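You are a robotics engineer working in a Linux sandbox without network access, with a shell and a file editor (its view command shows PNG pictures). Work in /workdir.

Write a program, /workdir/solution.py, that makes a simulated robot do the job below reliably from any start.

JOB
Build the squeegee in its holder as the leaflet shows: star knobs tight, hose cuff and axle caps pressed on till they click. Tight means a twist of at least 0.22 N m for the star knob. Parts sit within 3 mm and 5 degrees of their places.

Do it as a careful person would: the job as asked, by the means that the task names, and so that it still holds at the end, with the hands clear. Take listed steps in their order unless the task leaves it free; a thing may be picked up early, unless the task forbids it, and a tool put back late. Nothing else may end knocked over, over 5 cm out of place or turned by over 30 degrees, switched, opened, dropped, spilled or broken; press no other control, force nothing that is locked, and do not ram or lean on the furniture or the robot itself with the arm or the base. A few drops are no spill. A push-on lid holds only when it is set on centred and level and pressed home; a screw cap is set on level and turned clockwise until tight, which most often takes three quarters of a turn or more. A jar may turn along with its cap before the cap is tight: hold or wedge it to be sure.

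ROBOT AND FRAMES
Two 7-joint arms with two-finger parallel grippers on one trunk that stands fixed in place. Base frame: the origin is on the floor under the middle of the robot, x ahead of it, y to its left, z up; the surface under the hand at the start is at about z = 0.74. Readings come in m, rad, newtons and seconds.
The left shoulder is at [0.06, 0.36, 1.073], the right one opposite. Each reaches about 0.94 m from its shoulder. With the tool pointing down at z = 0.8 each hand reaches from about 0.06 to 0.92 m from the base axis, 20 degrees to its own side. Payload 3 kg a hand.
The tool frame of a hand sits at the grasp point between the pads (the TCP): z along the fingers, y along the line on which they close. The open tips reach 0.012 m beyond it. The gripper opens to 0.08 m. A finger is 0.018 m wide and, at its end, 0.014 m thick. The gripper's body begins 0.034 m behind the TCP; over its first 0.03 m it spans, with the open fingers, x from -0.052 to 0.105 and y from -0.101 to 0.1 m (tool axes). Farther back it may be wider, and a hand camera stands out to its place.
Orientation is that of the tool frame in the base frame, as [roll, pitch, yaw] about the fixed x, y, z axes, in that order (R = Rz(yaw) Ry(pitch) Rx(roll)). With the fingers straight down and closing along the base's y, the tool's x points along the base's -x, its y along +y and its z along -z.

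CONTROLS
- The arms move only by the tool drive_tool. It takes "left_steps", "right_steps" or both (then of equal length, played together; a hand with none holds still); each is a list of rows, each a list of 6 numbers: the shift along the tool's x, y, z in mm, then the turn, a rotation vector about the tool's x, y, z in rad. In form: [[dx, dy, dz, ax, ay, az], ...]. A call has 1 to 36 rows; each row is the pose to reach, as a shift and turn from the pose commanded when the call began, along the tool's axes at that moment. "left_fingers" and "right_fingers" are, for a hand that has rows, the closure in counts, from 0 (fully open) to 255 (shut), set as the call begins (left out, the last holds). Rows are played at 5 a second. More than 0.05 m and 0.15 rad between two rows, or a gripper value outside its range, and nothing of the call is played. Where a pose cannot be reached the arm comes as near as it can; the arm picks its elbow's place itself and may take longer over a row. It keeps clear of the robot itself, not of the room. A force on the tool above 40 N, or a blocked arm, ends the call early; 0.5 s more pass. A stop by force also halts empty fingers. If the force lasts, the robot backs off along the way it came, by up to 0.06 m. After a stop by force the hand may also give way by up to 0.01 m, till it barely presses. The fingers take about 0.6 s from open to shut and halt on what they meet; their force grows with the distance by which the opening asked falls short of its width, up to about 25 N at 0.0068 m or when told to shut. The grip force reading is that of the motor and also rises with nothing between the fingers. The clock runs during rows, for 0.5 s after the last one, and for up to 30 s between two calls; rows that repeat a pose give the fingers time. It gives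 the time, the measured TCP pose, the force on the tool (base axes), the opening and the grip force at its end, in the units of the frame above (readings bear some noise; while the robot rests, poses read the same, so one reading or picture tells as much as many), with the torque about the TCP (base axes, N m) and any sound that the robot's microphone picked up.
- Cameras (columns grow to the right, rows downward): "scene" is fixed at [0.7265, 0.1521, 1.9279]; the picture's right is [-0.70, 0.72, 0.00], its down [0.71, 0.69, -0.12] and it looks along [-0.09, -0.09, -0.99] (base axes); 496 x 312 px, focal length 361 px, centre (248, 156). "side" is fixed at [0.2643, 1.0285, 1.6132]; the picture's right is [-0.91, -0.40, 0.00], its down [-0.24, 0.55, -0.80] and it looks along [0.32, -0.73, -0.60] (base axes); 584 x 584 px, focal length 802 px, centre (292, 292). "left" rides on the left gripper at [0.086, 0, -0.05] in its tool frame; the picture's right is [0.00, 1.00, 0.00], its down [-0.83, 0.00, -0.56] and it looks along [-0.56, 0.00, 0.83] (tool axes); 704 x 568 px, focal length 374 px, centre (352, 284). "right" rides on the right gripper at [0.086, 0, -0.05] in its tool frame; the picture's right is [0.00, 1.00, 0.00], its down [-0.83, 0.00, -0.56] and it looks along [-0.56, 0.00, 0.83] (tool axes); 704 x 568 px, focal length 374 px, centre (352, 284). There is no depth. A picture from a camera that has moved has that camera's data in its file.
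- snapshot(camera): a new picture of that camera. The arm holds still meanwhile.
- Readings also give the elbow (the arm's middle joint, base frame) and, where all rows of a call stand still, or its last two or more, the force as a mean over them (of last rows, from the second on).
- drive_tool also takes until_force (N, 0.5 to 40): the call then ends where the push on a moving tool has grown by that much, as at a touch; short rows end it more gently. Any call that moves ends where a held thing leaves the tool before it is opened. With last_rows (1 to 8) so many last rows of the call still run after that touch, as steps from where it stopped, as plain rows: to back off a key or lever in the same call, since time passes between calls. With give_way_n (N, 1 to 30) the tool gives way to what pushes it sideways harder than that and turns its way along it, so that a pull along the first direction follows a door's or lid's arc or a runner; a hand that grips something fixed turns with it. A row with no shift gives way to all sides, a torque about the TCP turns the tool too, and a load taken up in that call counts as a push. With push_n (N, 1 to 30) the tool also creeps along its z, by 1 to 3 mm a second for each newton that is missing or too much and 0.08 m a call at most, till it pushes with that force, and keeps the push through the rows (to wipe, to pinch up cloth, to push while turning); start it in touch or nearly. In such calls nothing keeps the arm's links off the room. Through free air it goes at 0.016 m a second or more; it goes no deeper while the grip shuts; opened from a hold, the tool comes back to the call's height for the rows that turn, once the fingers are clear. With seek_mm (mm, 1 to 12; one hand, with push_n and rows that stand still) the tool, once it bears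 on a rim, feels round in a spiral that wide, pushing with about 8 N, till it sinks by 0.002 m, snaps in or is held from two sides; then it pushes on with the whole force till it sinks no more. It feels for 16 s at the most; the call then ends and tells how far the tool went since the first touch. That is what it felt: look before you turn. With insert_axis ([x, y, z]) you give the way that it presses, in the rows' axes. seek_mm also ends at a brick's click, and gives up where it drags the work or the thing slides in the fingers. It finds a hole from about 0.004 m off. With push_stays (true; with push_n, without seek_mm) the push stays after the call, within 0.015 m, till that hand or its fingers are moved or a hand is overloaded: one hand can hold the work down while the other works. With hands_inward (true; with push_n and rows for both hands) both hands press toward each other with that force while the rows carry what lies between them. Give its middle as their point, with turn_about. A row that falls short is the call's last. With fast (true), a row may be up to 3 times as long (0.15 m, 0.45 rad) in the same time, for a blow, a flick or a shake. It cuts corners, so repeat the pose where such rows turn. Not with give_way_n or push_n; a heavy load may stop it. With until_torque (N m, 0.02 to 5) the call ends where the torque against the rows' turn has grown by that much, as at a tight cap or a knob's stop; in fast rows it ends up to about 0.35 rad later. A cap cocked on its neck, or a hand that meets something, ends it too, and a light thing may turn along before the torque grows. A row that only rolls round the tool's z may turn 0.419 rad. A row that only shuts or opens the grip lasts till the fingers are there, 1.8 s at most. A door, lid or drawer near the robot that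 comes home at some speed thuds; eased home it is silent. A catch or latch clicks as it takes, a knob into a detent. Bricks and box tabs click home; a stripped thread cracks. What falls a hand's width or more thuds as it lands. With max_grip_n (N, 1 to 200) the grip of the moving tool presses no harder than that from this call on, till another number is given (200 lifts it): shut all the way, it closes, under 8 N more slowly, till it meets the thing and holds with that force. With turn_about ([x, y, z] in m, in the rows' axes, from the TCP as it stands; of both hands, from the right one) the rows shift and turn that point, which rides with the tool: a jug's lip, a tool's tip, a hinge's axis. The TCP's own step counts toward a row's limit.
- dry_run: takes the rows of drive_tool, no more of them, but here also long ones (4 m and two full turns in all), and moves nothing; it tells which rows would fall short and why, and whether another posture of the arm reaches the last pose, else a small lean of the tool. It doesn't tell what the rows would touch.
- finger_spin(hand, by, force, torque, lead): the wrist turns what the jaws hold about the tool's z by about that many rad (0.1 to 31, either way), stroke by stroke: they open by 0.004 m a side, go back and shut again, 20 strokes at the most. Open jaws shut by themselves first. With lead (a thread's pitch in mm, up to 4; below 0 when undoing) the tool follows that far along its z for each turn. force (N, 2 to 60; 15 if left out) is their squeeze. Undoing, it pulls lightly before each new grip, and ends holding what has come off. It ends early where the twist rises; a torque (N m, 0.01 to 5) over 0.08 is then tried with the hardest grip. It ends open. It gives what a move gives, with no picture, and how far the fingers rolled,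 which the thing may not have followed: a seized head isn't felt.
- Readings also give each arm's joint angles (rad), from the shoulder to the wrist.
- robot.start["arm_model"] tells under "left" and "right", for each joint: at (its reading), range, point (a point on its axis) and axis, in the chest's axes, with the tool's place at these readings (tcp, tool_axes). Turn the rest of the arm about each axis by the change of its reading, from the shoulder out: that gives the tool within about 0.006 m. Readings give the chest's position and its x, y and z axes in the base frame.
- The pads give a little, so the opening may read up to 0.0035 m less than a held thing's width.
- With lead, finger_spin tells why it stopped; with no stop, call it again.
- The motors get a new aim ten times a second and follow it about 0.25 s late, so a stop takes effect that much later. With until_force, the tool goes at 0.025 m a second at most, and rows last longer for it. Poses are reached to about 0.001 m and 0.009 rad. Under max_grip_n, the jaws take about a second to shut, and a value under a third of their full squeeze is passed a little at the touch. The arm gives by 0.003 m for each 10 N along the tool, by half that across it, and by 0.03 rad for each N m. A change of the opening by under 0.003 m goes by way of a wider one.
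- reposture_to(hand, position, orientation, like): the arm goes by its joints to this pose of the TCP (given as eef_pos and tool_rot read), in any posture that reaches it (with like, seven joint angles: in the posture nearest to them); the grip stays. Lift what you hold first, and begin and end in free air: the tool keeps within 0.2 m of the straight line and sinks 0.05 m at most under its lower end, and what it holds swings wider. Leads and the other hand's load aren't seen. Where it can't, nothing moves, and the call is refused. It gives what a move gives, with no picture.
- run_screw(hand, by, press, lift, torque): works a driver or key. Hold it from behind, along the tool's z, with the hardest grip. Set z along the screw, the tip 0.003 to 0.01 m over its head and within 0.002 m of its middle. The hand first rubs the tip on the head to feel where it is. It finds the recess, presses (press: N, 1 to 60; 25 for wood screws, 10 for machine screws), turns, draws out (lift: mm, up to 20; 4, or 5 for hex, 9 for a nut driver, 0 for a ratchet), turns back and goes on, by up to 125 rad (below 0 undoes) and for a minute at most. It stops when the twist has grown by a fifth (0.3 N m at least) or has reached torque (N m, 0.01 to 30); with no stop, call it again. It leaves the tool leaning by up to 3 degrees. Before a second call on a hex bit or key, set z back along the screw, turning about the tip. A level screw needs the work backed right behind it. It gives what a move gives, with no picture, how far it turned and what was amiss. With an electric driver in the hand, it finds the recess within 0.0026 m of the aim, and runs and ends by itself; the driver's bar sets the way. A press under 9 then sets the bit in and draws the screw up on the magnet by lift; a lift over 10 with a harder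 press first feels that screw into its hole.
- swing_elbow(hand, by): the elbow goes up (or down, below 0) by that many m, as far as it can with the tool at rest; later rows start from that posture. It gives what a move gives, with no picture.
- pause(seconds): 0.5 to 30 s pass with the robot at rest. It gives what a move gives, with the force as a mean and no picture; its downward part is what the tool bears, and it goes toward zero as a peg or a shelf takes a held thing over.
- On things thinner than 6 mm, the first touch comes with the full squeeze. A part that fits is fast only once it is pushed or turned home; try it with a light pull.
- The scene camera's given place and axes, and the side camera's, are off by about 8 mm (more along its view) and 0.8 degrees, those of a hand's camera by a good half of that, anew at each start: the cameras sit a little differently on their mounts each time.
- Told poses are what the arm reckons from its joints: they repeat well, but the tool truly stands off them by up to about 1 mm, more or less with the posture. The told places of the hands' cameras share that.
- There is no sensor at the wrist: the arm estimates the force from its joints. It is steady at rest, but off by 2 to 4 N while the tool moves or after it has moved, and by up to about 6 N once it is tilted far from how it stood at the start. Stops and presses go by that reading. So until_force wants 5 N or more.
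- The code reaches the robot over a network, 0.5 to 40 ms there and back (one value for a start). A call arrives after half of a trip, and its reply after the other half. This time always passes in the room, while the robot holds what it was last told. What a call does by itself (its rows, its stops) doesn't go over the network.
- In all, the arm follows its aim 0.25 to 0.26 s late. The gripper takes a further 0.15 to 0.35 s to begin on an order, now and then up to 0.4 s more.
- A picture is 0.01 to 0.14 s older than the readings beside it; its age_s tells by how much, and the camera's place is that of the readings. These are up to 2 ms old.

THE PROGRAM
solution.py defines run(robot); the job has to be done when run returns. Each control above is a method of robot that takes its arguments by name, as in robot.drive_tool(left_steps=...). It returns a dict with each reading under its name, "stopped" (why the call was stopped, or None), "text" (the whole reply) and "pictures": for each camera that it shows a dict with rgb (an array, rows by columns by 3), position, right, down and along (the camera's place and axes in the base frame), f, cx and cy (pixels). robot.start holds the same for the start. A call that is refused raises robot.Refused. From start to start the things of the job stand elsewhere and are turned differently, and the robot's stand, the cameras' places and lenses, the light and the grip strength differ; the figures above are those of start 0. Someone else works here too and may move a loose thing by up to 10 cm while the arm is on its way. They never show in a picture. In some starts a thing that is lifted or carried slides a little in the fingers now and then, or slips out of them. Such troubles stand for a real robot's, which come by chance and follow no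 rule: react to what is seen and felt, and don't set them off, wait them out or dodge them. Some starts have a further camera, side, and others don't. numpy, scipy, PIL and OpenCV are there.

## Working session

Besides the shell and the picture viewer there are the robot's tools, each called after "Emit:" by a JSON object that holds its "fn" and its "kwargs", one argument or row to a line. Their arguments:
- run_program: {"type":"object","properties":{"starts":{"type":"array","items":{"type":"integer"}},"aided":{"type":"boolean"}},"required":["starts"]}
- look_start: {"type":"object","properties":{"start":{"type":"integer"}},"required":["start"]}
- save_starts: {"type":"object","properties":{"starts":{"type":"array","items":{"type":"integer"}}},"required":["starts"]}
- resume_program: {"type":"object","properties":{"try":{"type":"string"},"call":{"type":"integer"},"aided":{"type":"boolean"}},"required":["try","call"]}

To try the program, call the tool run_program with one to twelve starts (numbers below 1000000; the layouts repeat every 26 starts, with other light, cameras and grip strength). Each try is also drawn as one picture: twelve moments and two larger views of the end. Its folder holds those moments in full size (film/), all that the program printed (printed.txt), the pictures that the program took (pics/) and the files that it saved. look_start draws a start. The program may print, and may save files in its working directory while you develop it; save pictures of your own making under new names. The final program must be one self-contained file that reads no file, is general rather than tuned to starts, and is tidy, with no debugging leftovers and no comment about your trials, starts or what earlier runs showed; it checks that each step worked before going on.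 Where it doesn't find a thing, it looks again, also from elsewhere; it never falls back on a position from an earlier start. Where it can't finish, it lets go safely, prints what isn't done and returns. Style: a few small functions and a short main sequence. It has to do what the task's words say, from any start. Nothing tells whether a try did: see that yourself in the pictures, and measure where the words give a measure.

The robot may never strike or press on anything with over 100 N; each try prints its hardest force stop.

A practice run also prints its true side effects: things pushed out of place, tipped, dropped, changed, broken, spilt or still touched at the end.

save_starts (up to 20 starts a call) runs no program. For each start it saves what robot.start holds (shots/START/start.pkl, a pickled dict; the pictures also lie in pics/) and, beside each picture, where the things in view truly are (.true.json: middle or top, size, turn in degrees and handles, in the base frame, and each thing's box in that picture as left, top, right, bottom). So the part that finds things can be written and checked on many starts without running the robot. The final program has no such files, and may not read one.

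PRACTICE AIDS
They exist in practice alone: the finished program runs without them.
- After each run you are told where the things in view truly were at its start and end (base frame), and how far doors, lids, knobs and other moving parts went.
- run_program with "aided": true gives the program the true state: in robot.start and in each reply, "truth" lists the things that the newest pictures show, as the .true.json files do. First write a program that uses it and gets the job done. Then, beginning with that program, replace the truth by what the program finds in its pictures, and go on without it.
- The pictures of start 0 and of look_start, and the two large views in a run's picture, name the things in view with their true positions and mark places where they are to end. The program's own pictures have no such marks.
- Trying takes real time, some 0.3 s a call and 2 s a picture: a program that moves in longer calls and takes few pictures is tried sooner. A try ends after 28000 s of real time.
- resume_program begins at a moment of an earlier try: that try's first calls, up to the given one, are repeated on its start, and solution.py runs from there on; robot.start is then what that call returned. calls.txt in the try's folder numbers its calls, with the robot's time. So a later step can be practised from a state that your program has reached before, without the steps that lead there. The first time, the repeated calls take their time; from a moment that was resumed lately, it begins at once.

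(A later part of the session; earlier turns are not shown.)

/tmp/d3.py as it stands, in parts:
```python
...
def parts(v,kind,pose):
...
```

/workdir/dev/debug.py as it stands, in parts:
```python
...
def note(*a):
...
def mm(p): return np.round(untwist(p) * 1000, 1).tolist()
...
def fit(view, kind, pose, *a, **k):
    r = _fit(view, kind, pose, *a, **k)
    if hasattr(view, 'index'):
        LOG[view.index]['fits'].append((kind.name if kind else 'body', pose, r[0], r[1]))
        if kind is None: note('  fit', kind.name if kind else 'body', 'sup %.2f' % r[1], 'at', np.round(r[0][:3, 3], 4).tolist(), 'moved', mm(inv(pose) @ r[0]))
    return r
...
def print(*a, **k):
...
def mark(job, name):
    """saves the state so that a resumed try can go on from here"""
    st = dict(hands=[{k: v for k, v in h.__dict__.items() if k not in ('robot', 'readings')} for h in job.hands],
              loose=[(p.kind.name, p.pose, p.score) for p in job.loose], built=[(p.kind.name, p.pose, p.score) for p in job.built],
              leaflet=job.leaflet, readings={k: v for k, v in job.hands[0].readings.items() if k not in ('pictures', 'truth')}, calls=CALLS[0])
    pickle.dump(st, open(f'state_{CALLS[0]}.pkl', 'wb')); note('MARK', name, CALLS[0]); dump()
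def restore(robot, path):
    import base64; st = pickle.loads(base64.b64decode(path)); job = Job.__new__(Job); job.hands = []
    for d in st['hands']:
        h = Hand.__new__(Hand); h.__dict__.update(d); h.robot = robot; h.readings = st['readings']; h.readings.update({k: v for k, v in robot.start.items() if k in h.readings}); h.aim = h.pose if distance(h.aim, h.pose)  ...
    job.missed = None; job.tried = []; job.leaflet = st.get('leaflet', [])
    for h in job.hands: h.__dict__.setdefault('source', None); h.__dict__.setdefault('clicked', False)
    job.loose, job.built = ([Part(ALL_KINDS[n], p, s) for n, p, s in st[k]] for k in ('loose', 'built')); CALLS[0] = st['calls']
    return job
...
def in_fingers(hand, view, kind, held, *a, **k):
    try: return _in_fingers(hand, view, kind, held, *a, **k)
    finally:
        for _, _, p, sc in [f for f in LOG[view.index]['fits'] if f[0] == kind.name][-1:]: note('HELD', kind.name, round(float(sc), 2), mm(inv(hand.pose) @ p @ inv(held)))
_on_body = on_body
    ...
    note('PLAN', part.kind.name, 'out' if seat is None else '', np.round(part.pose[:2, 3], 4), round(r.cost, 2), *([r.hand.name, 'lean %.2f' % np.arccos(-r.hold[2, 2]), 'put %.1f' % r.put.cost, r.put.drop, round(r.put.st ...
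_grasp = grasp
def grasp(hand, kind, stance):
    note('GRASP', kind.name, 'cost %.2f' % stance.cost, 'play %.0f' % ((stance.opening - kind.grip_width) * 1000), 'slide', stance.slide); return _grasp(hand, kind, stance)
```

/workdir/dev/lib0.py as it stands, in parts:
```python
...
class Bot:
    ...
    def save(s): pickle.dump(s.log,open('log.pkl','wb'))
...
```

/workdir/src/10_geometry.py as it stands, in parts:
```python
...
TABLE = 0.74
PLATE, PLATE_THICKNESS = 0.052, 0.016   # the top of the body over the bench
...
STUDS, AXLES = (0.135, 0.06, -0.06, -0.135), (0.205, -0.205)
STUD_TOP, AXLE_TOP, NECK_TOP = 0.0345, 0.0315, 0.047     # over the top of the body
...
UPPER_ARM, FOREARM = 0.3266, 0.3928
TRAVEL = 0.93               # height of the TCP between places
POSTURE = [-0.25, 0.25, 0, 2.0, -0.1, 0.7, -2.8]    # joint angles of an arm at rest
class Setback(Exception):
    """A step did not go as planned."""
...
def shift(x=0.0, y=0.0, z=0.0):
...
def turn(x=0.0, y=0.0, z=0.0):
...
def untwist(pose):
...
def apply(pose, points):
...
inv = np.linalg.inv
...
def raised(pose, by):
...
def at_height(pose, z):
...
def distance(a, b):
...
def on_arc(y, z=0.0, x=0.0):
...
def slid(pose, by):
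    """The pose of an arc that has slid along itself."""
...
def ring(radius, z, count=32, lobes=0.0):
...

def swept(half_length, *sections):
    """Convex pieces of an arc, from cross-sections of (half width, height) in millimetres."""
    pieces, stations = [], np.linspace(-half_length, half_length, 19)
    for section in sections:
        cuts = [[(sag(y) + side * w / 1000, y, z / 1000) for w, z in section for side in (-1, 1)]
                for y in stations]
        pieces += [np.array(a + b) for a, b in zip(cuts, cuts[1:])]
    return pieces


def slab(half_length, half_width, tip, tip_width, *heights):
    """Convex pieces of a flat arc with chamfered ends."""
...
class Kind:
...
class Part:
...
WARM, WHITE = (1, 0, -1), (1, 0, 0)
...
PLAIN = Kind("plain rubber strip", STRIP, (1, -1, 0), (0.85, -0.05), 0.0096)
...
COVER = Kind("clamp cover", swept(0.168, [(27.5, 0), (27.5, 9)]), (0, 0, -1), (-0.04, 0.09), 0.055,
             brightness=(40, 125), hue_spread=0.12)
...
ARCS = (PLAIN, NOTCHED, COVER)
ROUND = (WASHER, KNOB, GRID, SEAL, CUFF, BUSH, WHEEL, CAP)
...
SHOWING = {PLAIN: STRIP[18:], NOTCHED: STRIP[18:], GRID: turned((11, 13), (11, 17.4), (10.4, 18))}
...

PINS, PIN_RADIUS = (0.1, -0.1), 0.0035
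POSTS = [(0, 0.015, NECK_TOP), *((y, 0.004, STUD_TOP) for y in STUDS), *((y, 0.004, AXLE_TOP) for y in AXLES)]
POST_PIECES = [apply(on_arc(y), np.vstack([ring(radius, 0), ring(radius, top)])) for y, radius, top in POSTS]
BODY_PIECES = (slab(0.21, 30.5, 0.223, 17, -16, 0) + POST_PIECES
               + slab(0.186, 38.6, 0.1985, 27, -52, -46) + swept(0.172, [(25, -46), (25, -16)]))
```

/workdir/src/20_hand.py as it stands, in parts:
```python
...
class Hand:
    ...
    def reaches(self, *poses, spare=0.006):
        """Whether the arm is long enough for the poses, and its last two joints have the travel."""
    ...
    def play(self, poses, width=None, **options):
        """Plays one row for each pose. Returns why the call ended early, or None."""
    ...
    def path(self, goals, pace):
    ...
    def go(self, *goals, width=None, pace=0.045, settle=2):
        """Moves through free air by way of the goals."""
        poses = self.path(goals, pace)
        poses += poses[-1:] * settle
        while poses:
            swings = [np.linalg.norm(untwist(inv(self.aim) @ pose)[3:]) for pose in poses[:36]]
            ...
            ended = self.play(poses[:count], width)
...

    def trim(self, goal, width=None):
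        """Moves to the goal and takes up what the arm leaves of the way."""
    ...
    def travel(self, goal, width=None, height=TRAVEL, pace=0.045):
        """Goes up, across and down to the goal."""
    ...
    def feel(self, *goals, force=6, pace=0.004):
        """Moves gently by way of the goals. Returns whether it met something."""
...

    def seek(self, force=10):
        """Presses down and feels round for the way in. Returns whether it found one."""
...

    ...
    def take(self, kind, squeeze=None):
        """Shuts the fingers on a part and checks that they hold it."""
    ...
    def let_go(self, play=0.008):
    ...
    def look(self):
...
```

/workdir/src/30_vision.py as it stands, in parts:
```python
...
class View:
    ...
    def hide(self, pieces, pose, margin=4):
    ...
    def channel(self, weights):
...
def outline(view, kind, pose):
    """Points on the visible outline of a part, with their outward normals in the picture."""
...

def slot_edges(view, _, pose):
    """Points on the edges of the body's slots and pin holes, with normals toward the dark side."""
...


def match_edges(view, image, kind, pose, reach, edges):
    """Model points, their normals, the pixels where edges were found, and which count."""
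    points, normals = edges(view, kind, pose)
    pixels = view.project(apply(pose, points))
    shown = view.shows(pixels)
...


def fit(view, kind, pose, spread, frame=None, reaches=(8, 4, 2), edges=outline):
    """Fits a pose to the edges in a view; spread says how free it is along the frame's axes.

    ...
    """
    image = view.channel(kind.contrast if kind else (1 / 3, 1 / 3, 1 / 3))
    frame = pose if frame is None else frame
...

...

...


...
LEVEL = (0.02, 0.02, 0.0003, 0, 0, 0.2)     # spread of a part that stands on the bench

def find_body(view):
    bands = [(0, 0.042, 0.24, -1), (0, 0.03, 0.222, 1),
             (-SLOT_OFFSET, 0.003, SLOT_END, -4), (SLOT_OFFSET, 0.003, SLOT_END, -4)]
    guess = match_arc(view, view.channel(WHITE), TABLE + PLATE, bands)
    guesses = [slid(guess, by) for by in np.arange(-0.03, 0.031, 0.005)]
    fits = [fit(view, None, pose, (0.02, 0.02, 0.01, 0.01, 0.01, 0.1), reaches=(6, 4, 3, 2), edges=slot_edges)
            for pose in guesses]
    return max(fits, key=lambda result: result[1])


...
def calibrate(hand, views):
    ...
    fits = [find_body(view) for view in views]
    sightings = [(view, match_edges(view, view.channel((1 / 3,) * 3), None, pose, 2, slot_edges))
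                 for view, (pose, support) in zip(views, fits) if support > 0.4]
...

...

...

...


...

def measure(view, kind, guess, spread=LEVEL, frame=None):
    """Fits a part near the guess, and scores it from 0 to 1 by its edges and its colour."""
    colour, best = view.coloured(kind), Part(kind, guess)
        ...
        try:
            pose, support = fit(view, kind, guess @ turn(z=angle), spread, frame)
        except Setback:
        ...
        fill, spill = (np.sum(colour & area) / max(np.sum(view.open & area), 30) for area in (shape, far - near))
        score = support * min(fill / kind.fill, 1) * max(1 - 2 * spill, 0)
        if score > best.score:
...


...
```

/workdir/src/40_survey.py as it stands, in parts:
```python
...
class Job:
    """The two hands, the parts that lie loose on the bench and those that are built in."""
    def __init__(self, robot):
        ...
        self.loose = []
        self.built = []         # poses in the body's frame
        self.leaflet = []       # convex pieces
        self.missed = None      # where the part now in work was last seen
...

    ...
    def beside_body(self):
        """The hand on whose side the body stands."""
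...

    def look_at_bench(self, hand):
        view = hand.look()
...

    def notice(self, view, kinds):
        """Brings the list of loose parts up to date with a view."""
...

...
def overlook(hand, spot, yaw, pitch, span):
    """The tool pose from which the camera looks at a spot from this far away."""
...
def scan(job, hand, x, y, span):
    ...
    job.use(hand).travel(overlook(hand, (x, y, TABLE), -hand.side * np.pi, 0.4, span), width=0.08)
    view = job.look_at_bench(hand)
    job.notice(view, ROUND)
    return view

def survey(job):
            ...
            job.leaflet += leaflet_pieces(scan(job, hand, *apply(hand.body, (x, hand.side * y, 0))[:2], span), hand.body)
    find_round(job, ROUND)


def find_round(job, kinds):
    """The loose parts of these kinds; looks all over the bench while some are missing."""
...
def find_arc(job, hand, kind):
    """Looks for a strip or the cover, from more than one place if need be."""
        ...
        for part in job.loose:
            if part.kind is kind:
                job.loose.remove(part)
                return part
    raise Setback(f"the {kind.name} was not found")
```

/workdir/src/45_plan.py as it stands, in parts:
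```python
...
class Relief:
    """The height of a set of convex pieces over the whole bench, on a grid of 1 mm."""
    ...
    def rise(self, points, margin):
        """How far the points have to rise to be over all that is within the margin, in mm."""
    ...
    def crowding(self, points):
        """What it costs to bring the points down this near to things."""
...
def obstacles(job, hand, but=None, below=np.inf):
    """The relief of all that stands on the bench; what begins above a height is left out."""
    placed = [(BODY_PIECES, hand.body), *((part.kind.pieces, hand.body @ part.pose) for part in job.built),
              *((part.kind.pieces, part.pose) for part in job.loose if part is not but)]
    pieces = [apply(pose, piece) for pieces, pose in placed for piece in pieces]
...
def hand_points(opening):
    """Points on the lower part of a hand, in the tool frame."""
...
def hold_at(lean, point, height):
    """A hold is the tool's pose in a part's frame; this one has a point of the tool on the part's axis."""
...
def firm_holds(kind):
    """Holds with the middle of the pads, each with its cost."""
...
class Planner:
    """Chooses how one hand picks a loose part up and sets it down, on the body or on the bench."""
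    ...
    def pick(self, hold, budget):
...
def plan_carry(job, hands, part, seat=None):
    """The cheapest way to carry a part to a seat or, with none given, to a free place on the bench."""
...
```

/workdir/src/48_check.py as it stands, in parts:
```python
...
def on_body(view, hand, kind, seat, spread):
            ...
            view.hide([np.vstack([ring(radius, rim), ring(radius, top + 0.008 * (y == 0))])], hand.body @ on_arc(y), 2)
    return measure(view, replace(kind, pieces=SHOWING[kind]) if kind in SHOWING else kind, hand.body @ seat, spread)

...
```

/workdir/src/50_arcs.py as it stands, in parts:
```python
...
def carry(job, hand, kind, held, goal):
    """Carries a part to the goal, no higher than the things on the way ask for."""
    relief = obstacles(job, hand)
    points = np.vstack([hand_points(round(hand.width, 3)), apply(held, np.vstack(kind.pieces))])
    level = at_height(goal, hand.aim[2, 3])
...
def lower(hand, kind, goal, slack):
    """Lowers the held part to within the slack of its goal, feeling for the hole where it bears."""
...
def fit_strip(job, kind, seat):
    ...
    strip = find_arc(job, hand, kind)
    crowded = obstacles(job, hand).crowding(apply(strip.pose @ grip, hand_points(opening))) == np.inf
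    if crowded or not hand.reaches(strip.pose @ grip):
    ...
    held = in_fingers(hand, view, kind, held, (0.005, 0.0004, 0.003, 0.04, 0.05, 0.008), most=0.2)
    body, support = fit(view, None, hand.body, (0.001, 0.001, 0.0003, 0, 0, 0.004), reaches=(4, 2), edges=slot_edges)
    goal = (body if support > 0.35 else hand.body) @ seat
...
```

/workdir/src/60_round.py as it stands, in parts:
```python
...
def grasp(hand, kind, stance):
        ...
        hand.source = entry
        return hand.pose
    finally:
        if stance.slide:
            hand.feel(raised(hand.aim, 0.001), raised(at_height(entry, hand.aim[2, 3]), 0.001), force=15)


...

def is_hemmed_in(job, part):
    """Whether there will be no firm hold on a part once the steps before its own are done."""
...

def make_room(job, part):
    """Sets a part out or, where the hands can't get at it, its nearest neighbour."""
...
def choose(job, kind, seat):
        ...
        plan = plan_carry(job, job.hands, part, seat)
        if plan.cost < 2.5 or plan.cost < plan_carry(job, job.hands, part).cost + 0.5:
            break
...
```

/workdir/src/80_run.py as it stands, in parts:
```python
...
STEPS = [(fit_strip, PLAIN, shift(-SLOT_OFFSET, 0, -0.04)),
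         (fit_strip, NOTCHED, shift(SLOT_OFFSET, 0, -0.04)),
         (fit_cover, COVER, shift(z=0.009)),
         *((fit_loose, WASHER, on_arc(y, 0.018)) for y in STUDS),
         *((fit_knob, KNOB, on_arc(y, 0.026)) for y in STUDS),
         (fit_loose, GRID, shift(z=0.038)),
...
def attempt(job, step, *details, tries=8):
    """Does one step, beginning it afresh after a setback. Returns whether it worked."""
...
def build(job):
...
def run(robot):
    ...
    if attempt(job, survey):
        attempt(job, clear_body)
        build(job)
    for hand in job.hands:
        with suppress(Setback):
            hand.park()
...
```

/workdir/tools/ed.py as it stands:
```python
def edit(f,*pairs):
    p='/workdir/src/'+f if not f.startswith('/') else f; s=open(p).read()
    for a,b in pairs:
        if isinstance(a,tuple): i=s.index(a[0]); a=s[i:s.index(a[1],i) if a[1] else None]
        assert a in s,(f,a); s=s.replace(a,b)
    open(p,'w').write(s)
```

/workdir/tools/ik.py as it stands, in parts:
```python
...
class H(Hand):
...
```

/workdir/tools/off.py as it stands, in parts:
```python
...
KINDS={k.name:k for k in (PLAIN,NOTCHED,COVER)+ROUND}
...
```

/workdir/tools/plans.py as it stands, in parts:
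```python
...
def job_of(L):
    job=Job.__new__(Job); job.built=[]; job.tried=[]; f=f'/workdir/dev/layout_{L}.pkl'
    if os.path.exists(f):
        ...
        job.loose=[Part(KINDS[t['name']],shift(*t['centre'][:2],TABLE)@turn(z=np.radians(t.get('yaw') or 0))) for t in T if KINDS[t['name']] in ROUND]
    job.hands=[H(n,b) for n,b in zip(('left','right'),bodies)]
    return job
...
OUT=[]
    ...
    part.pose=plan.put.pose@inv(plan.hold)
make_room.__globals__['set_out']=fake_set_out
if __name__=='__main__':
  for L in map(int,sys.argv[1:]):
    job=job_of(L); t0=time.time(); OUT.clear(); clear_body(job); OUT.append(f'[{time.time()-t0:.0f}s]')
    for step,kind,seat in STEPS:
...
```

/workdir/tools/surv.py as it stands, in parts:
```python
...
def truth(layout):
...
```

View /tmp/a.png

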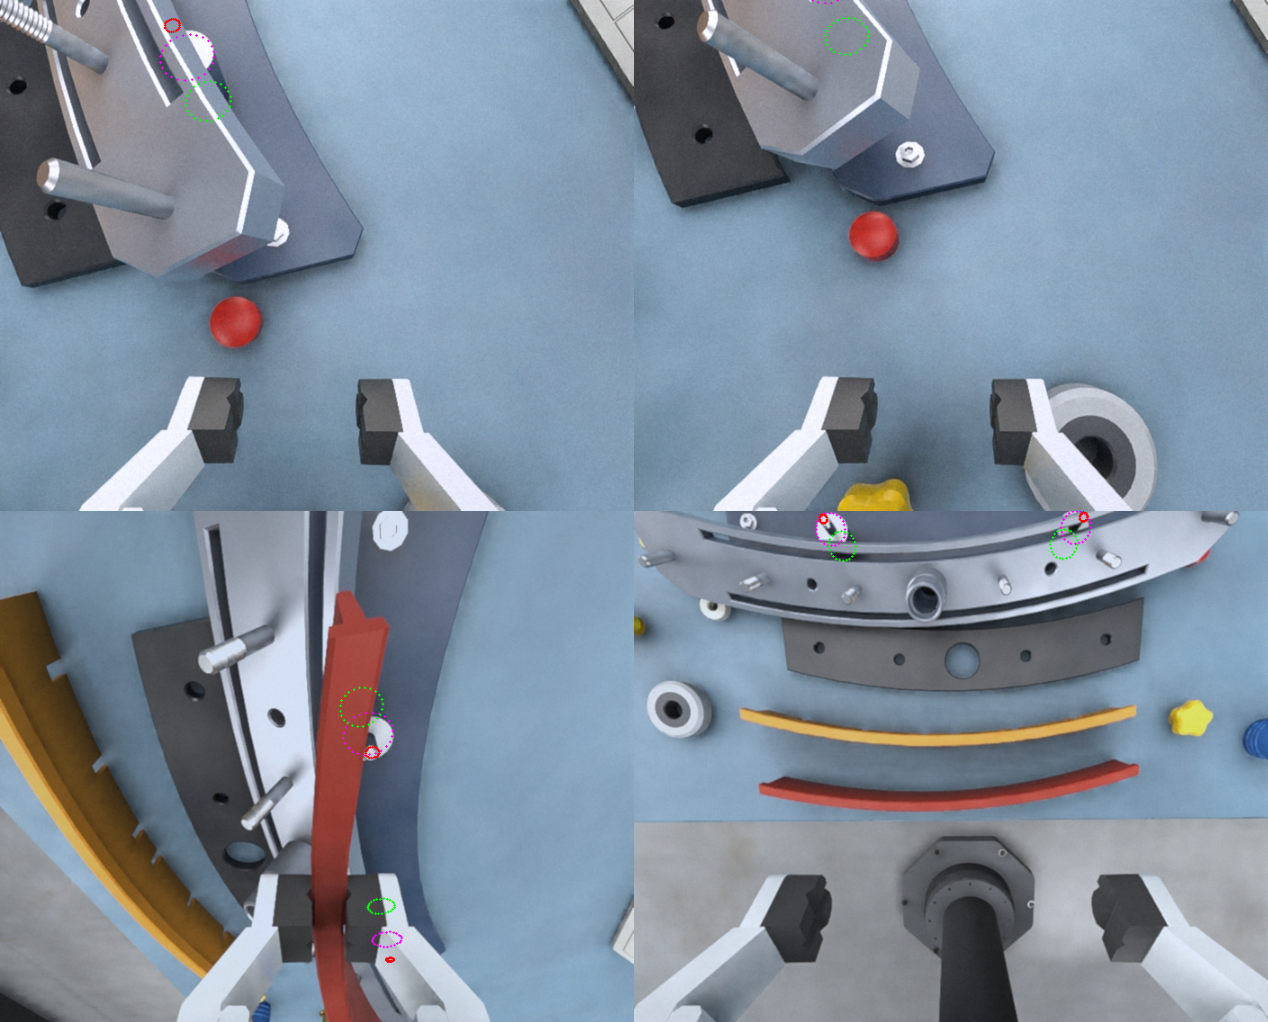

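```bash
cd /workdir && python3 - <<'E'
import sys; sys.path.insert(0,'tools')
from ed import edit
edit('10_geometry.py',
(("PINS, PIN_RADIUS",None),'''PINS, PIN_RADIUS = (0.1, -0.1), 0.0035
POSTS = [(0, 0.015, NECK_TOP), *((y, 0.004, STUD_TOP) for y in STUDS), *((y, 0.004, AXLE_TOP) for y in AXLES)]
POST_PIECES = [pillar(y, radius, 0, top) for y, radius, top in POSTS]
BODY = Kind("squeegee body", slab(0.21, 30.5, 0.223, 17, -16, 0) + POST_PIECES, (1 / 3, 1 / 3, 1 / 3), (0, 0), 0.03)
HOLDER = (slab(0.186, 38.6, 0.1985, 27, -52, -46) + [pillar(y, 0.012, -0.046, -0.012) for y in PINS]
          + [pillar(y, PIN_RADIUS, -0.012, 0) for y in PINS] + [pillar(y, 0.008, -0.046, -0.04) for y in (0.17, -0.17)])
'''),
('''def swept(half_length''','''def pillar(y, radius, foot, top):
    """A round piece that stands on the arc at y."""
    return apply(on_arc(y), np.vstack([ring(radius, foot), ring(radius, top)]))


def swept(half_length'''))
edit('20_hand.py',
(("        poses = self.path(goals, pace)\n        start = self.pose","    def seek("),'''        poses = self.path(goals, pace)[:35]
        met = self.play(poses + poses[-1:], until_force=force)
        if met and force < 8:       # the reading jumps in free air too, so a light touch has to be felt twice
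            poses = poses[np.argmin([distance(pose, self.pose) for pose in poses]) + 1:] + poses[-1:]
            met = self.play(poses, until_force=force)
        return bool(met)

'''))
edit('30_vision.py',
("def slot_edges(view, _, pose):","def slot_edges(view, pose):"),
("def match_edges(view, image, kind, pose, reach, edges):","def match_edges(view, image, kind, pose, reach):"),
("    points, normals = edges(view, kind, pose)\n","    points, normals = slot_edges(view, pose) if kind is BODY else outline(view, kind, pose)\n"),
("reaches=(8, 4, 2), edges=outline):","reaches=(8, 4, 2)):"),
("view.channel(kind.contrast if kind else (1 / 3, 1 / 3, 1 / 3))","view.channel(kind.contrast)"),
("pose, reach, edges)\n\n        def misses","pose, reach)\n\n        def misses"),
("def find_body(view):","def find_body(view, z=TABLE + PLATE):"),
("view.channel(WHITE), TABLE + PLATE, bands)","view.channel(WHITE), z, bands)"),
('''    fits = [fit(view, None, pose, (0.02, 0.02, 0.01, 0.01, 0.01, 0.1), reaches=(6, 4, 3, 2), edges=slot_edges)
            for pose in guesses]''','''    fits = [fit(view, BODY, pose, (0.02, 0.02, 0.01, 0.01, 0.01, 0.1), reaches=(6, 4, 3, 2)) for pose in guesses]'''),
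("view.channel((1 / 3,) * 3), None, pose, 2, slot_edges))","view.channel(BODY.contrast), BODY, pose, 2))"),
("def measure(view, kind, guess, spread=LEVEL, frame=None):\n    \"\"\"Fits a part near the guess, and scores it from 0 to 1 by its edges and its colour.\"\"\"",
 "def measure(view, kind, guess, spread=LEVEL, alone=True):\n    \"\"\"Fits a part near the guess, and scores it from 0 to 1 by its edges and by its colour, which it may have alone.\"\"\""),
("guess @ turn(z=angle), spread, frame)","guess @ turn(z=angle), spread)"),
("max(1 - 2 * spill, 0)","max(1 - 2 * spill * alone, 0)"))
edit('40_survey.py',
("        self.built = []         # poses in the body's frame\n","        self.body = np.eye(4)   # the body's pose, from its place in the holder\n        self.built = []         # poses from that place too\n"),
(("    def look_at_bench","    def notice"),'''    def structure(self, hand):
        """The pieces and poses of the holder, the body and all that is built in."""
        return [(HOLDER, hand.body), (BODY.pieces, hand.body @ self.body),
                *((part.kind.pieces, hand.body @ part.pose) for part in self.built)]

    def look_at_bench(self, hand):
        view = hand.look()
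        for pieces, pose in self.structure(hand):
            view.hide(pieces, pose)
        return view

'''),
('''            if part.kind is kind:
                job.loose.remove(part)
''','''            if part.kind is kind:
'''))
edit('45_plan.py',
('''    placed = [(BODY_PIECES, hand.body), *((part.kind.pieces, hand.body @ part.pose) for part in job.built),
              *((part.kind.pieces, part.pose) for part in job.loose if part is not but)]''',
'''    placed = job.structure(hand) + [(part.kind.pieces, part.pose) for part in job.loose if part is not but]'''))
edit('48_check.py',
("    return measure(view, replace(kind, pieces=SHOWING[kind]) if kind in SHOWING else kind, hand.body @ seat, spread)",
 "    showing = replace(kind, pieces=SHOWING[kind]) if kind in SHOWING else kind\n    return measure(view, showing, hand.body @ seat, spread, alone=False)"))
edit('50_arcs.py',
("    view = job.look_at_bench(hand)\n    part = measure(","    view = job.look_at_bench(hand)\n    job.loose.remove(part)\n    part = measure("),
("    relief = obstacles(job, hand)\n    grips = [arc_grip","    relief = obstacles(job, hand, strip)\n    grips = [arc_grip"),
("crowded = obstacles(job, hand).crowding","crowded = obstacles(job, hand, strip).crowding"),
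("fit(view, None, hand.body, (0.001, 0.001, 0.0003, 0, 0, 0.004), reaches=(4, 2), edges=slot_edges)","fit(view, BODY, hand.body, (0.001, 0.001, 0.0003, 0, 0, 0.004), reaches=(4, 2))"))
edit('60_round.py',
('''        return hand.pose
    finally:''','''        return hand.pose
    except Setback:
        hand.grip(stance.opening)
        raise
    finally:'''),
(("def is_hemmed_in","def make_room"),""))
open('src/70_body.py','w').write('''

# ---------------------------------------------------------------- parts that the body hems in

def after(job, steps):
    """The job as it would be with these steps done and nothing else on the bench."""
    then = copy(job)
    then.body, then.loose, then.built = np.eye(4), [], [Part(kind, seat) for _, kind, seat in steps]
    return then


def is_hemmed_in(job, part):
    """Whether there will be no firm hold on a part once the steps before its own are done."""
    last = max(index for index, (_, kind, _) in enumerate(STEPS) if kind is part.kind)
    planners = [Planner(after(job, STEPS[:last]), hand, part, STEPS[last][2]) for hand in job.hands]
    return all(planner.pick(hold, AWKWARD - cost).pose is None
               for planner in planners for hold, cost in firm_holds(part.kind))


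def is_home(body):
    return np.linalg.norm(body[:3, 3]) < 0.0025 and np.linalg.norm(untwist(body)[3:]) < 0.02


def sight_body(job, hand):
    """Looks where the body now is."""
    hand.travel(overlook(hand, (hand.body @ job.body)[:3, 3], -hand.side * np.pi, 0.4, 0.26), width=0.08)
    view = hand.look()
    pose, support = max((find_body(view, TABLE + z) for z in (PLATE, PLATE_THICKNESS + COVER.height)),
                        key=lambda result: result[1])
    if support < 0.4:
        raise Setback("the body was not seen clearly")
    job.body = inv(hand.body) @ pose


def neck_grip(job, hand, goal):
    """A grip on the neck that closes across the body as far as reach allows, so that the body can't nod."""
    start, relief = hand.body @ job.body, obstacles(job, hand)
    grips = [turn(z=yaw) @ hold_at(lean, (0, 0, 0.003), 0.02)
             for lean in np.arange(0, 0.61, 0.1) for yaw in np.arange(0, 2 * np.pi, np.pi / 18)]
    for grip in sorted(grips, key=lambda grip: abs(grip[1, 1]) + 0.5 * np.arccos(-grip[2, 2])):
        poses = [raised(place @ grip, by) for place in (start, goal) for by in (0, 0.06)]
        if hand.reaches(*poses) and relief.crowding(apply(start @ grip, hand_points(0.044))) < 1:
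            return grip
    raise Setback("the hands can't get at the body")


def move_body(job, hand, goal):
    """Carries the bare body off its pins or onto them."""
    start, grip = hand.body @ job.body, neck_grip(job, hand, goal)
    hand.travel(raised(start @ grip, 0.04), width=0.044)
    start, _ = fit(hand.look(), BODY, start, (0.002, 0.002, 0.002, 0.005, 0.005, 0.01))
    hand.trim(raised(start @ grip, 0.03))
    if hand.feel(start @ grip):
        raise Setback("the fingers struck the body")
    hand.take(BODY)
    held = inv(hand.pose) @ start
    hand.go(at_height(start, OVER_PINS) @ grip, at_height(goal, OVER_PINS) @ grip, pace=0.01)
    held = in_fingers(hand, hand.look(), BODY, held, (0.001, 0.001, 0.001, 0.02, 0.05, 0.02), most=0.2)
    hand.trim(at_height(goal, OVER_PINS - 0.003) @ inv(held))
    lower(hand, BODY, goal @ inv(held), 0.005)
    hand.let_go()
    job.body = inv(hand.body) @ goal
    sight_body(job, hand)


def lift_body_off(job):
    """Lays the body on the cover, once the small parts there are out of its way."""
    hand = job.beside_body()
    goal = raised(find_arc(job, hand, COVER).pose, COVER.height + PLATE_THICKNESS)
    footprint = Relief([apply(goal, piece) for piece in BODY.pieces])
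    for part in [part for part in job.loose if part.kind in ROUND]:
        if footprint.rise(apply(part.pose, np.vstack(part.kind.pieces)), 6) > 0.01:
            make_room(job, part)
    move_body(job, job.beside_body(), goal)


def clear_body(job):
    """Sets out the parts that lie under or behind the body, while it is still bare."""
    while part := next((part for part in job.loose if part.kind in ROUND and is_hemmed_in(job, part)), None):
        if is_home(job.body) and plan_carry(after(job, []), job.hands, part).cost > AWKWARD:
            lift_body_off(job)
        else:
            make_room(job, part)


def seat_body(job):
    """Puts the body back in its holder if it has been lifted off."""
    if not is_home(job.body):
        hand = job.beside_body()
        sight_body(job, hand)
        move_body(job, hand, hand.body)
    if not is_home(job.body):
        raise Setback("the body did not go home")
    job.body = np.eye(4)
''')
edit('10_geometry.py',("TRAVEL = 0.93 ","OVER_PINS = TABLE + PLATE + PLATE_THICKNESS + 0.006\nAWKWARD = 2.5               # the cost from which a way to grip a part is avoided\nTRAVEL = 0.93 "))
edit('60_round.py',("if plan.cost < 2.5 or","if plan.cost < AWKWARD or"))
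edit('40_survey.py',("    find_round(job, ROUND)\n","    find_round(job, ROUND)\n    find_arc(job, job.beside_body(), PLAIN)\n"))
edit('80_run.py',("        attempt(job, clear_body)\n        build(job)\n","        attempt(job, clear_body)\n        if attempt(job, seat_body):\n            build(job)\n"))
E
grep -n "BODY_PIECES\|slot_edges\|edges=" src/*.py tools/*.py dev/debug.py | cut -c1-150
```

```text
src/30_vision.py:160:def slot_edges(view, pose):
src/30_vision.py:177:    points, normals = slot_edges(view, pose) if kind is BODY else outline(view, kind, pose)
tools/explore.py:8:    pcs=[apply(b,p) for p in BODY_PIECES]+([apply(q.pose,p) for q in job.loose if q is not part for p in q.kind.pieces] if others e
tools/off.py:27:        k=KINDS.get(name); p,n=(outline if k else slot_edges)(v,k,pose); uv=v.project(apply(pose,p)); uv=uv[v.shows(uv)]
tools/surv.py:13:        h=job.hands[e['cam']=='right']; h.body=e['body']; v=view_of(e); v.hide(BODY_PIECES,h.body); job.notice(v,ROUND); views.append
```

```bash
cd /workdir && python3 - <<'E'
import sys; sys.path.insert(0,'tools')
from ed import edit
edit('70_body.py',
("< 0.0025 and np.linalg.norm(untwist(body)[3:]) < 0.02","< 0.004 and np.linalg.norm(untwist(body)[3:]) < 0.03"),
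(('def seat_body',None),'''def seat_body(job):
    """Sees that the body is in its holder, and puts it back if it has been lifted off."""
    hand = job.beside_body()
    sight_body(job, hand)
    if not is_home(job.body):
        move_body(job, hand, hand.body)
    if not is_home(job.body):
        raise Setback("the body did not go home")
    job.body = np.eye(4)
'''))
edit('/workdir/tools/off.py',("p,n=(outline if k else slot_edges)(v,k,pose)","p,n=outline(v,k,pose) if k else slot_edges(v,pose)"))
edit('/workdir/tools/surv.py',("v.hide(BODY_PIECES,h.body)","v.hide(BODY.pieces+HOLDER,h.body)"))
edit('/workdir/dev/debug.py',
("(kind.name if kind else 'body', pose, r[0], r[1])","('body' if kind is BODY else kind.name, pose, r[0], r[1])"),
("if kind is None: note('  fit', kind.name if kind else 'body',","if kind is BODY and k.get('reaches') != (6, 4, 3, 2): note('  fit body',"),
("leaflet=job.leaflet, readings","leaflet=job.leaflet, body=job.body, readings"),
("job.missed = None; job.tried = [];","job.missed = None; job.tried = []; job.body = st.get('body', np.eye(4));"),
("if f[0] == kind.name][-1:]","if f[0] in (kind.name, 'body')][-1:]"),
("_grasp = grasp\n","_sight = sight_body\ndef sight_body(job, hand):\n    _sight(job, hand); note('SIGHT', mm(job.body))\n_grasp = grasp\n"))
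edit('/workdir/tools/plans.py',
("job.built=[]; job.tried=[];","job.built=[]; job.tried=[]; job.body=np.eye(4);"),
("    job.hands=[H(n,b)","    job.loose=[p for p in job.loose if p.kind in ROUND]+[Part(KINDS[t['name']],shift(*t['centre'][:2],TABLE)@turn(z=np.radians(t['yaw']+90))@shift(-.0122)) for t in truth(L) if KINDS[t['name']] in ARCS]\n    job.hands=[H(n,b)"),
("make_room.__globals__['set_out']=fake_set_out\n","""G=make_room.__globals__; G['set_out']=fake_set_out
G['find_arc']=lambda job,hand,kind:[p for p in job.loose if p.kind is kind][0]
Job.use=lambda s,h:h
G['find_round']=lambda job,kinds:[p for p in job.loose if p.kind in kinds]
def fake_move(job,hand,goal):
    g=neck_grip(job,hand,goal); OUT.append(f'BODY y{abs(g[1,1]):.2f} l{np.arccos(-g[2,2]):.1f}'); job.body=inv(hand.body)@goal
G['move_body']=fake_move
"""),
("clear_body(job); OUT","clear_body(job); is_home(job.body) or fake_move(job,job.beside_body(),job.hands[0].body); job.body=np.eye(4); job.loose=[p for p in job.loose if p.kind in ROUND]; OUT"))
E
(timeout 560 python3 tools/plans.py 3 8 11 7 > /tmp/p1.txt 2>&1 &) ; timeout 560 python3 tools/plans.py 14 16 17 25 2 > /tmp/p2.txt 2>&1; sleep 10; cat /tmp/p1.txt /tmp/p2.txt | cut -c1-520
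cat > /tmp/n.py <<'E'
import sys; sys.path.insert(0,'/workdir/tools')
from plans import *
for L in (0,1,2,3,7,17,4,12,13,19,24):
    job=job_of(L); h=job.beside_body(); OUT.clear()
    try: fake_move(job,h,raised(G['find_arc'](job,h,COVER).pose,.025)); fake_move(job,h,h.body)
    except Setback as e: OUT.append(str(e))
    print(L,h.body[:2,3],OUT)
E
python3 /tmp/n.py
```

```text
<string>:1416: RuntimeWarning: invalid value encountered in arccos
3 4s so | BODY y0.00 l0.0 | so | so | BODY y0.00 l0.0 | [3s]
8 6s so | BODY y0.00 l0.3 | so | so | BODY y0.00 l0.3 | [5s] | washer[-11, 212] 2.4 l0.90 o14 s0.04 a0 pk1.5 put0.0
11 13s BODY y0.77 l0.1 | so | SO washer[-5, 212] inf | BODY y0.77 l0.1 | [11s]
7 3s SO knob[37, -254] 1.1 l0.70 o16 s0 a-0 pk0.4 put0.0 | [2s] | grid[-20, -219] 1.9 l0.80 o14 s0.04 a-0 pk1.1 put0.0
<string>:1416: RuntimeWarning: invalid value encountered in arccos
14 7s so | BODY y0.77 l0.1 | SO cap[-2, -210] 1.1 l0.80 o16 s0 a0 pk0.2 put0.1 | BODY y0.77 l0.1 | [6s]
16 2s SO cap[41, 245] 1.3 l0.90 o16 s0 a0 pk0.4 put0.0 | [2s]
17 3s SO wheel[70, 137] 2.4 l0.24 o16 s0 a-0 pk0.0 put0.0 | [2s]
25 6s so | so | BODY y0.00 l0.4 | so | BODY y0.00 l0.4 | [5s] | washer[-36, -221] 1.7 l0.50 o14 s0.04 a-0 pk1.2 put0.0
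2 10s [1s] | so | washer[-39, -224] 1.5 l0.50 o14 s0.04 a0 pk1.0 put0.0 | wheel[6, 245] 2.4 l0.40 o8 s0.04 a0 pk1.8 put0.2
0 [ 0.8043 -0.0502] ['BODY y0.00 l0.3', 'BODY y0.00 l0.3']
1 [ 0.8048 -0.0502] ['BODY y0.00 l0.3', 'BODY y0.00 l0.3']
2 [0.8049 0.0496] ['BODY y0.77 l0.1', 'BODY y0.77 l0.1']
3 [0.8055 0.1009] ['BODY y0.00 l0.0', 'BODY y0.00 l0.0']
7 [ 0.8042 -0.0008] ['BODY y0.00 l0.4', 'BODY y0.00 l0.4']
17 [0.8053 0.1509] ['BODY y0.00 l0.0', 'BODY y0.00 l0.0']
4 [0.8555 0.0005] ['BODY y0.77 l0.5', 'BODY y0.77 l0.5']
12 [0.8544 0.0506] ['BODY y0.87 l0.3', 'BODY y0.87 l0.3']
13 [0.855  0.0003] ['BODY y0.87 l0.5', 'BODY y0.87 l0.5']
19 [0.8553 0.0001] ['BODY y0.77 l0.5', 'BODY y0.77 l0.5']
24 [0.8545 0.1503] ['BODY y0.17 l0.4', 'BODY y0.17 l0.4']<string>:1416: RuntimeWarning: invalid value encountered in arccos
```

```bash
cd /workdir && python3 - <<'E'
import sys; sys.path.insert(0,'tools')
from ed import edit
edit('70_body.py',
(("def after(","def is_home"),'''def alone(job, body, steps=()):
    """The job as it would be with the body in this pose, these steps done and nothing else on the bench."""
    then = copy(job)
    then.body, then.loose, then.built = body, [], [Part(kind, seat) for _, kind, seat in steps]
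    return then


def is_hemmed_in(job, part):
    """Whether there will be no firm hold on a part once the steps before its own are done."""
    last = max(index for index, (_, kind, _) in enumerate(STEPS) if kind is part.kind)
    planners = [Planner(alone(job, np.eye(4), STEPS[:last]), hand, part, STEPS[last][2]) for hand in job.hands]
    return all(planner.pick(hold, AWKWARD - cost).pose is None
               for planner in planners for hold, cost in firm_holds(part.kind))


def hemmed_in(job, side):
    """The parts that the body hems in on its left or its right half."""
    return [part for part in job.loose if part.kind in ROUND
            and side * (part.pose - job.hands[0].body)[1, 3] > 0 and is_hemmed_in(job, part)]


'''),
(("    grips = [turn(z=yaw)","        poses = [raised"),'''    ways = product(np.arange(0, 2 * np.pi, np.pi / 18), np.arange(-0.4, 0.61, 0.1))
    for yaw, lean in sorted(ways, key=lambda way: abs(np.cos(way[0])) + 0.5 * abs(way[1])):
        grip = turn(z=yaw) @ hold_at(lean, (0, 0, 0.003), 0.02)
'''),
(("def lift_body_off","def seat_body"),'''def lay_body_aside(job, side):
    """Lays the body on the cover, a little to one side, once the small parts there are out of its way."""
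    cover = next((part for part in job.loose if part.kind is COVER), None) or find_arc(job, job.beside_body(), COVER)
    goal = raised(slid(cover.pose, cover.pose[1, 3] - job.hands[0].body[1, 3] - side * 0.04), COVER.height + PLATE_THICKNESS)
    footprint = Relief([apply(goal, piece) for piece in BODY.pieces])
    while part := next((part for part in job.loose if part.kind in ROUND
                        and footprint.rise(apply(part.pose, np.vstack(part.kind.pieces)), 6) > 0.01), None):
        make_room(job, part)
    move_body(job, job.beside_body(), goal)


def clear_body(job):
    """Sets out the parts that lie under or behind the body, while it is bare and can be lifted off."""
    for side in (1, -1):
        if any(plan_carry(alone(job, job.body), job.hands, part).cost > AWKWARD for part in hemmed_in(job, side)):
            lay_body_aside(job, -side)
        while parts := hemmed_in(job, side):
            make_room(job, parts[0])


'''))
edit('/workdir/tools/plans.py',("l{np.arccos(-g[2,2]):.1f}'","l{np.arcsin(g[2,0]):.1f} to {mm(inv(hand.body)@goal)[:2]}'"))
E
sed -i 's/raised(G\[.find_arc.\](job,h,COVER).pose,.025)/raised(slid(G["find_arc"](job,h,COVER).pose,.04),.025)/' /tmp/n.py
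(timeout 560 python3 tools/plans.py 3 8 11 > /tmp/p1.txt 2>&1 &) ; timeout 560 python3 tools/plans.py 14 25 > /tmp/p2.txt 2>&1; python3 /tmp/n.py; sleep 3; cat /tmp/p1.txt /tmp/p2.txt | cut -c1-520
```

```text
0 [ 0.8043 -0.0502] ['BODY y0.00 l-0.1 to [-95.2, -39.7]', 'BODY y0.00 l-0.1 to [0.0, 0.0]']
1 [ 0.8048 -0.0502] ['BODY y0.00 l-0.1 to [-82.0, -43.0]', 'BODY y0.00 l-0.1 to [-0.0, -0.0]']
2 [0.8049 0.0496] ['BODY y0.00 l-0.1 to [-83.1, -39.7]', 'BODY y0.00 l-0.1 to [0.0, -0.0]']
3 [0.8055 0.1009] ['BODY y0.00 l-0.0 to [-80.3, -25.9]', 'BODY y0.00 l-0.0 to [0.0, 0.0]']
7 [ 0.8042 -0.0008] ['BODY y0.00 l-0.4 to [-94.9, -39.5]', 'BODY y0.00 l-0.4 to [0.0, 0.0]']
17 [0.8053 0.1509] ['BODY y0.00 l-0.0 to [-74.0, -47.4]', 'BODY y0.00 l-0.0 to [0.0, 0.0]']
4 [0.8555 0.0005] ['BODY y0.77 l0.5 to [-84.0, -56.4]', 'BODY y0.77 l0.5 to [0.0, 0.0]']
12 [0.8544 0.0506] ['BODY y0.50 l-0.4 to [-85.4, -43.2]', 'BODY y0.50 l-0.4 to [-0.0, 0.0]']
13 [0.855  0.0003] ['BODY y0.77 l0.5 to [-80.5, -28.7]', 'BODY y0.77 l0.5 to [0.0, 0.0]']
19 [0.8553 0.0001] ['BODY y0.77 l0.5 to [-74.8, -52.0]', 'BODY y0.77 l0.5 to [0.0, -0.0]']
24 [0.8545 0.1503] ['BODY y0.17 l-0.4 to [-85.0, -31.4]', 'BODY y0.17 l-0.4 to [-0.0, 0.0]']
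3 7s so | BODY y0.00 l-0.0 to [-79.2, -39.9] | so | so | BODY y0.00 l-0.0 to [0.0, 0.0] | [6s]
8 6s so | BODY y0.00 l-0.2 to [-96.2, -39.0] | so | so | BODY y0.00 l-0.2 to [0.8, 0.9] | [5s] | washer[-11, 212] 2.4 l0.90 o14 s0.04 a0 pk1.5 put0.0
14 7s so | so | BODY y0.00 l0.2 to [-83.6, 40.2] | so | BODY y0.00 l0.2 to [0.0, 0.0] | [6s]
25 7s so | so | BODY y0.00 l0.4 to [-95.4, 39.7] | so | BODY y0.00 l0.4 to [0.0, 0.0] | [6s] | washer[-36, -221] 1.7 l0.50 o14 s0.04 a-0 pk1.2 put0.0
```

```bash
cd /workdir && sleep 5; cat /tmp/p1.txt | cut -c1-400; ps aux | grep plans | head -3
```

```text
3 7s so | BODY y0.00 l-0.0 to [-79.2, -39.9] | so | so | BODY y0.00 l-0.0 to [0.0, 0.0] | [6s]
8 6s so | BODY y0.00 l-0.2 to [-96.2, -39.0] | so | so | BODY y0.00 l-0.2 to [0.8, 0.9] | [5s] | washer[-11, 212] 2.4 l0.90 o14 s0.04 a0 pk1.5 put0.0
11 13s BODY y0.00 l-0.1 to [-95.9, -40.2] | so | SO washer[-5, 212] inf | BODY y0.00 l-0.1 to [-0.0, 0.0] | [11s]
agent     8238  0.0  0.0   4320  2632 ?        S    20:21   0:00 grep plans
```

```bash
cd /workdir && python3 - <<'E'
from PIL import Image
import glob
fs=sorted(glob.glob('shots/11/pics/*.png')); print(fs)
ims=[Image.open(f).convert('RGB') for f in fs if 'side' in f or 'scene' in f or 'left' in f]
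ims=[i.resize((int(i.width*568/i.height),568)) for i in ims]
W=sum(i.width for i in ims); o=Image.new('RGB',(W,568)); x=0
for i in ims: o.paste(i,(x,0)); x+=i.width
o.save('/tmp/b.png')
E
python3 tools/off.py runs/024_start37 2 0.9 11 15
```

```text
['shots/11/pics/000_left.png', 'shots/11/pics/000_right.png', 'shots/11/pics/000_scene.png', 'shots/11/pics/000_side.png']
```

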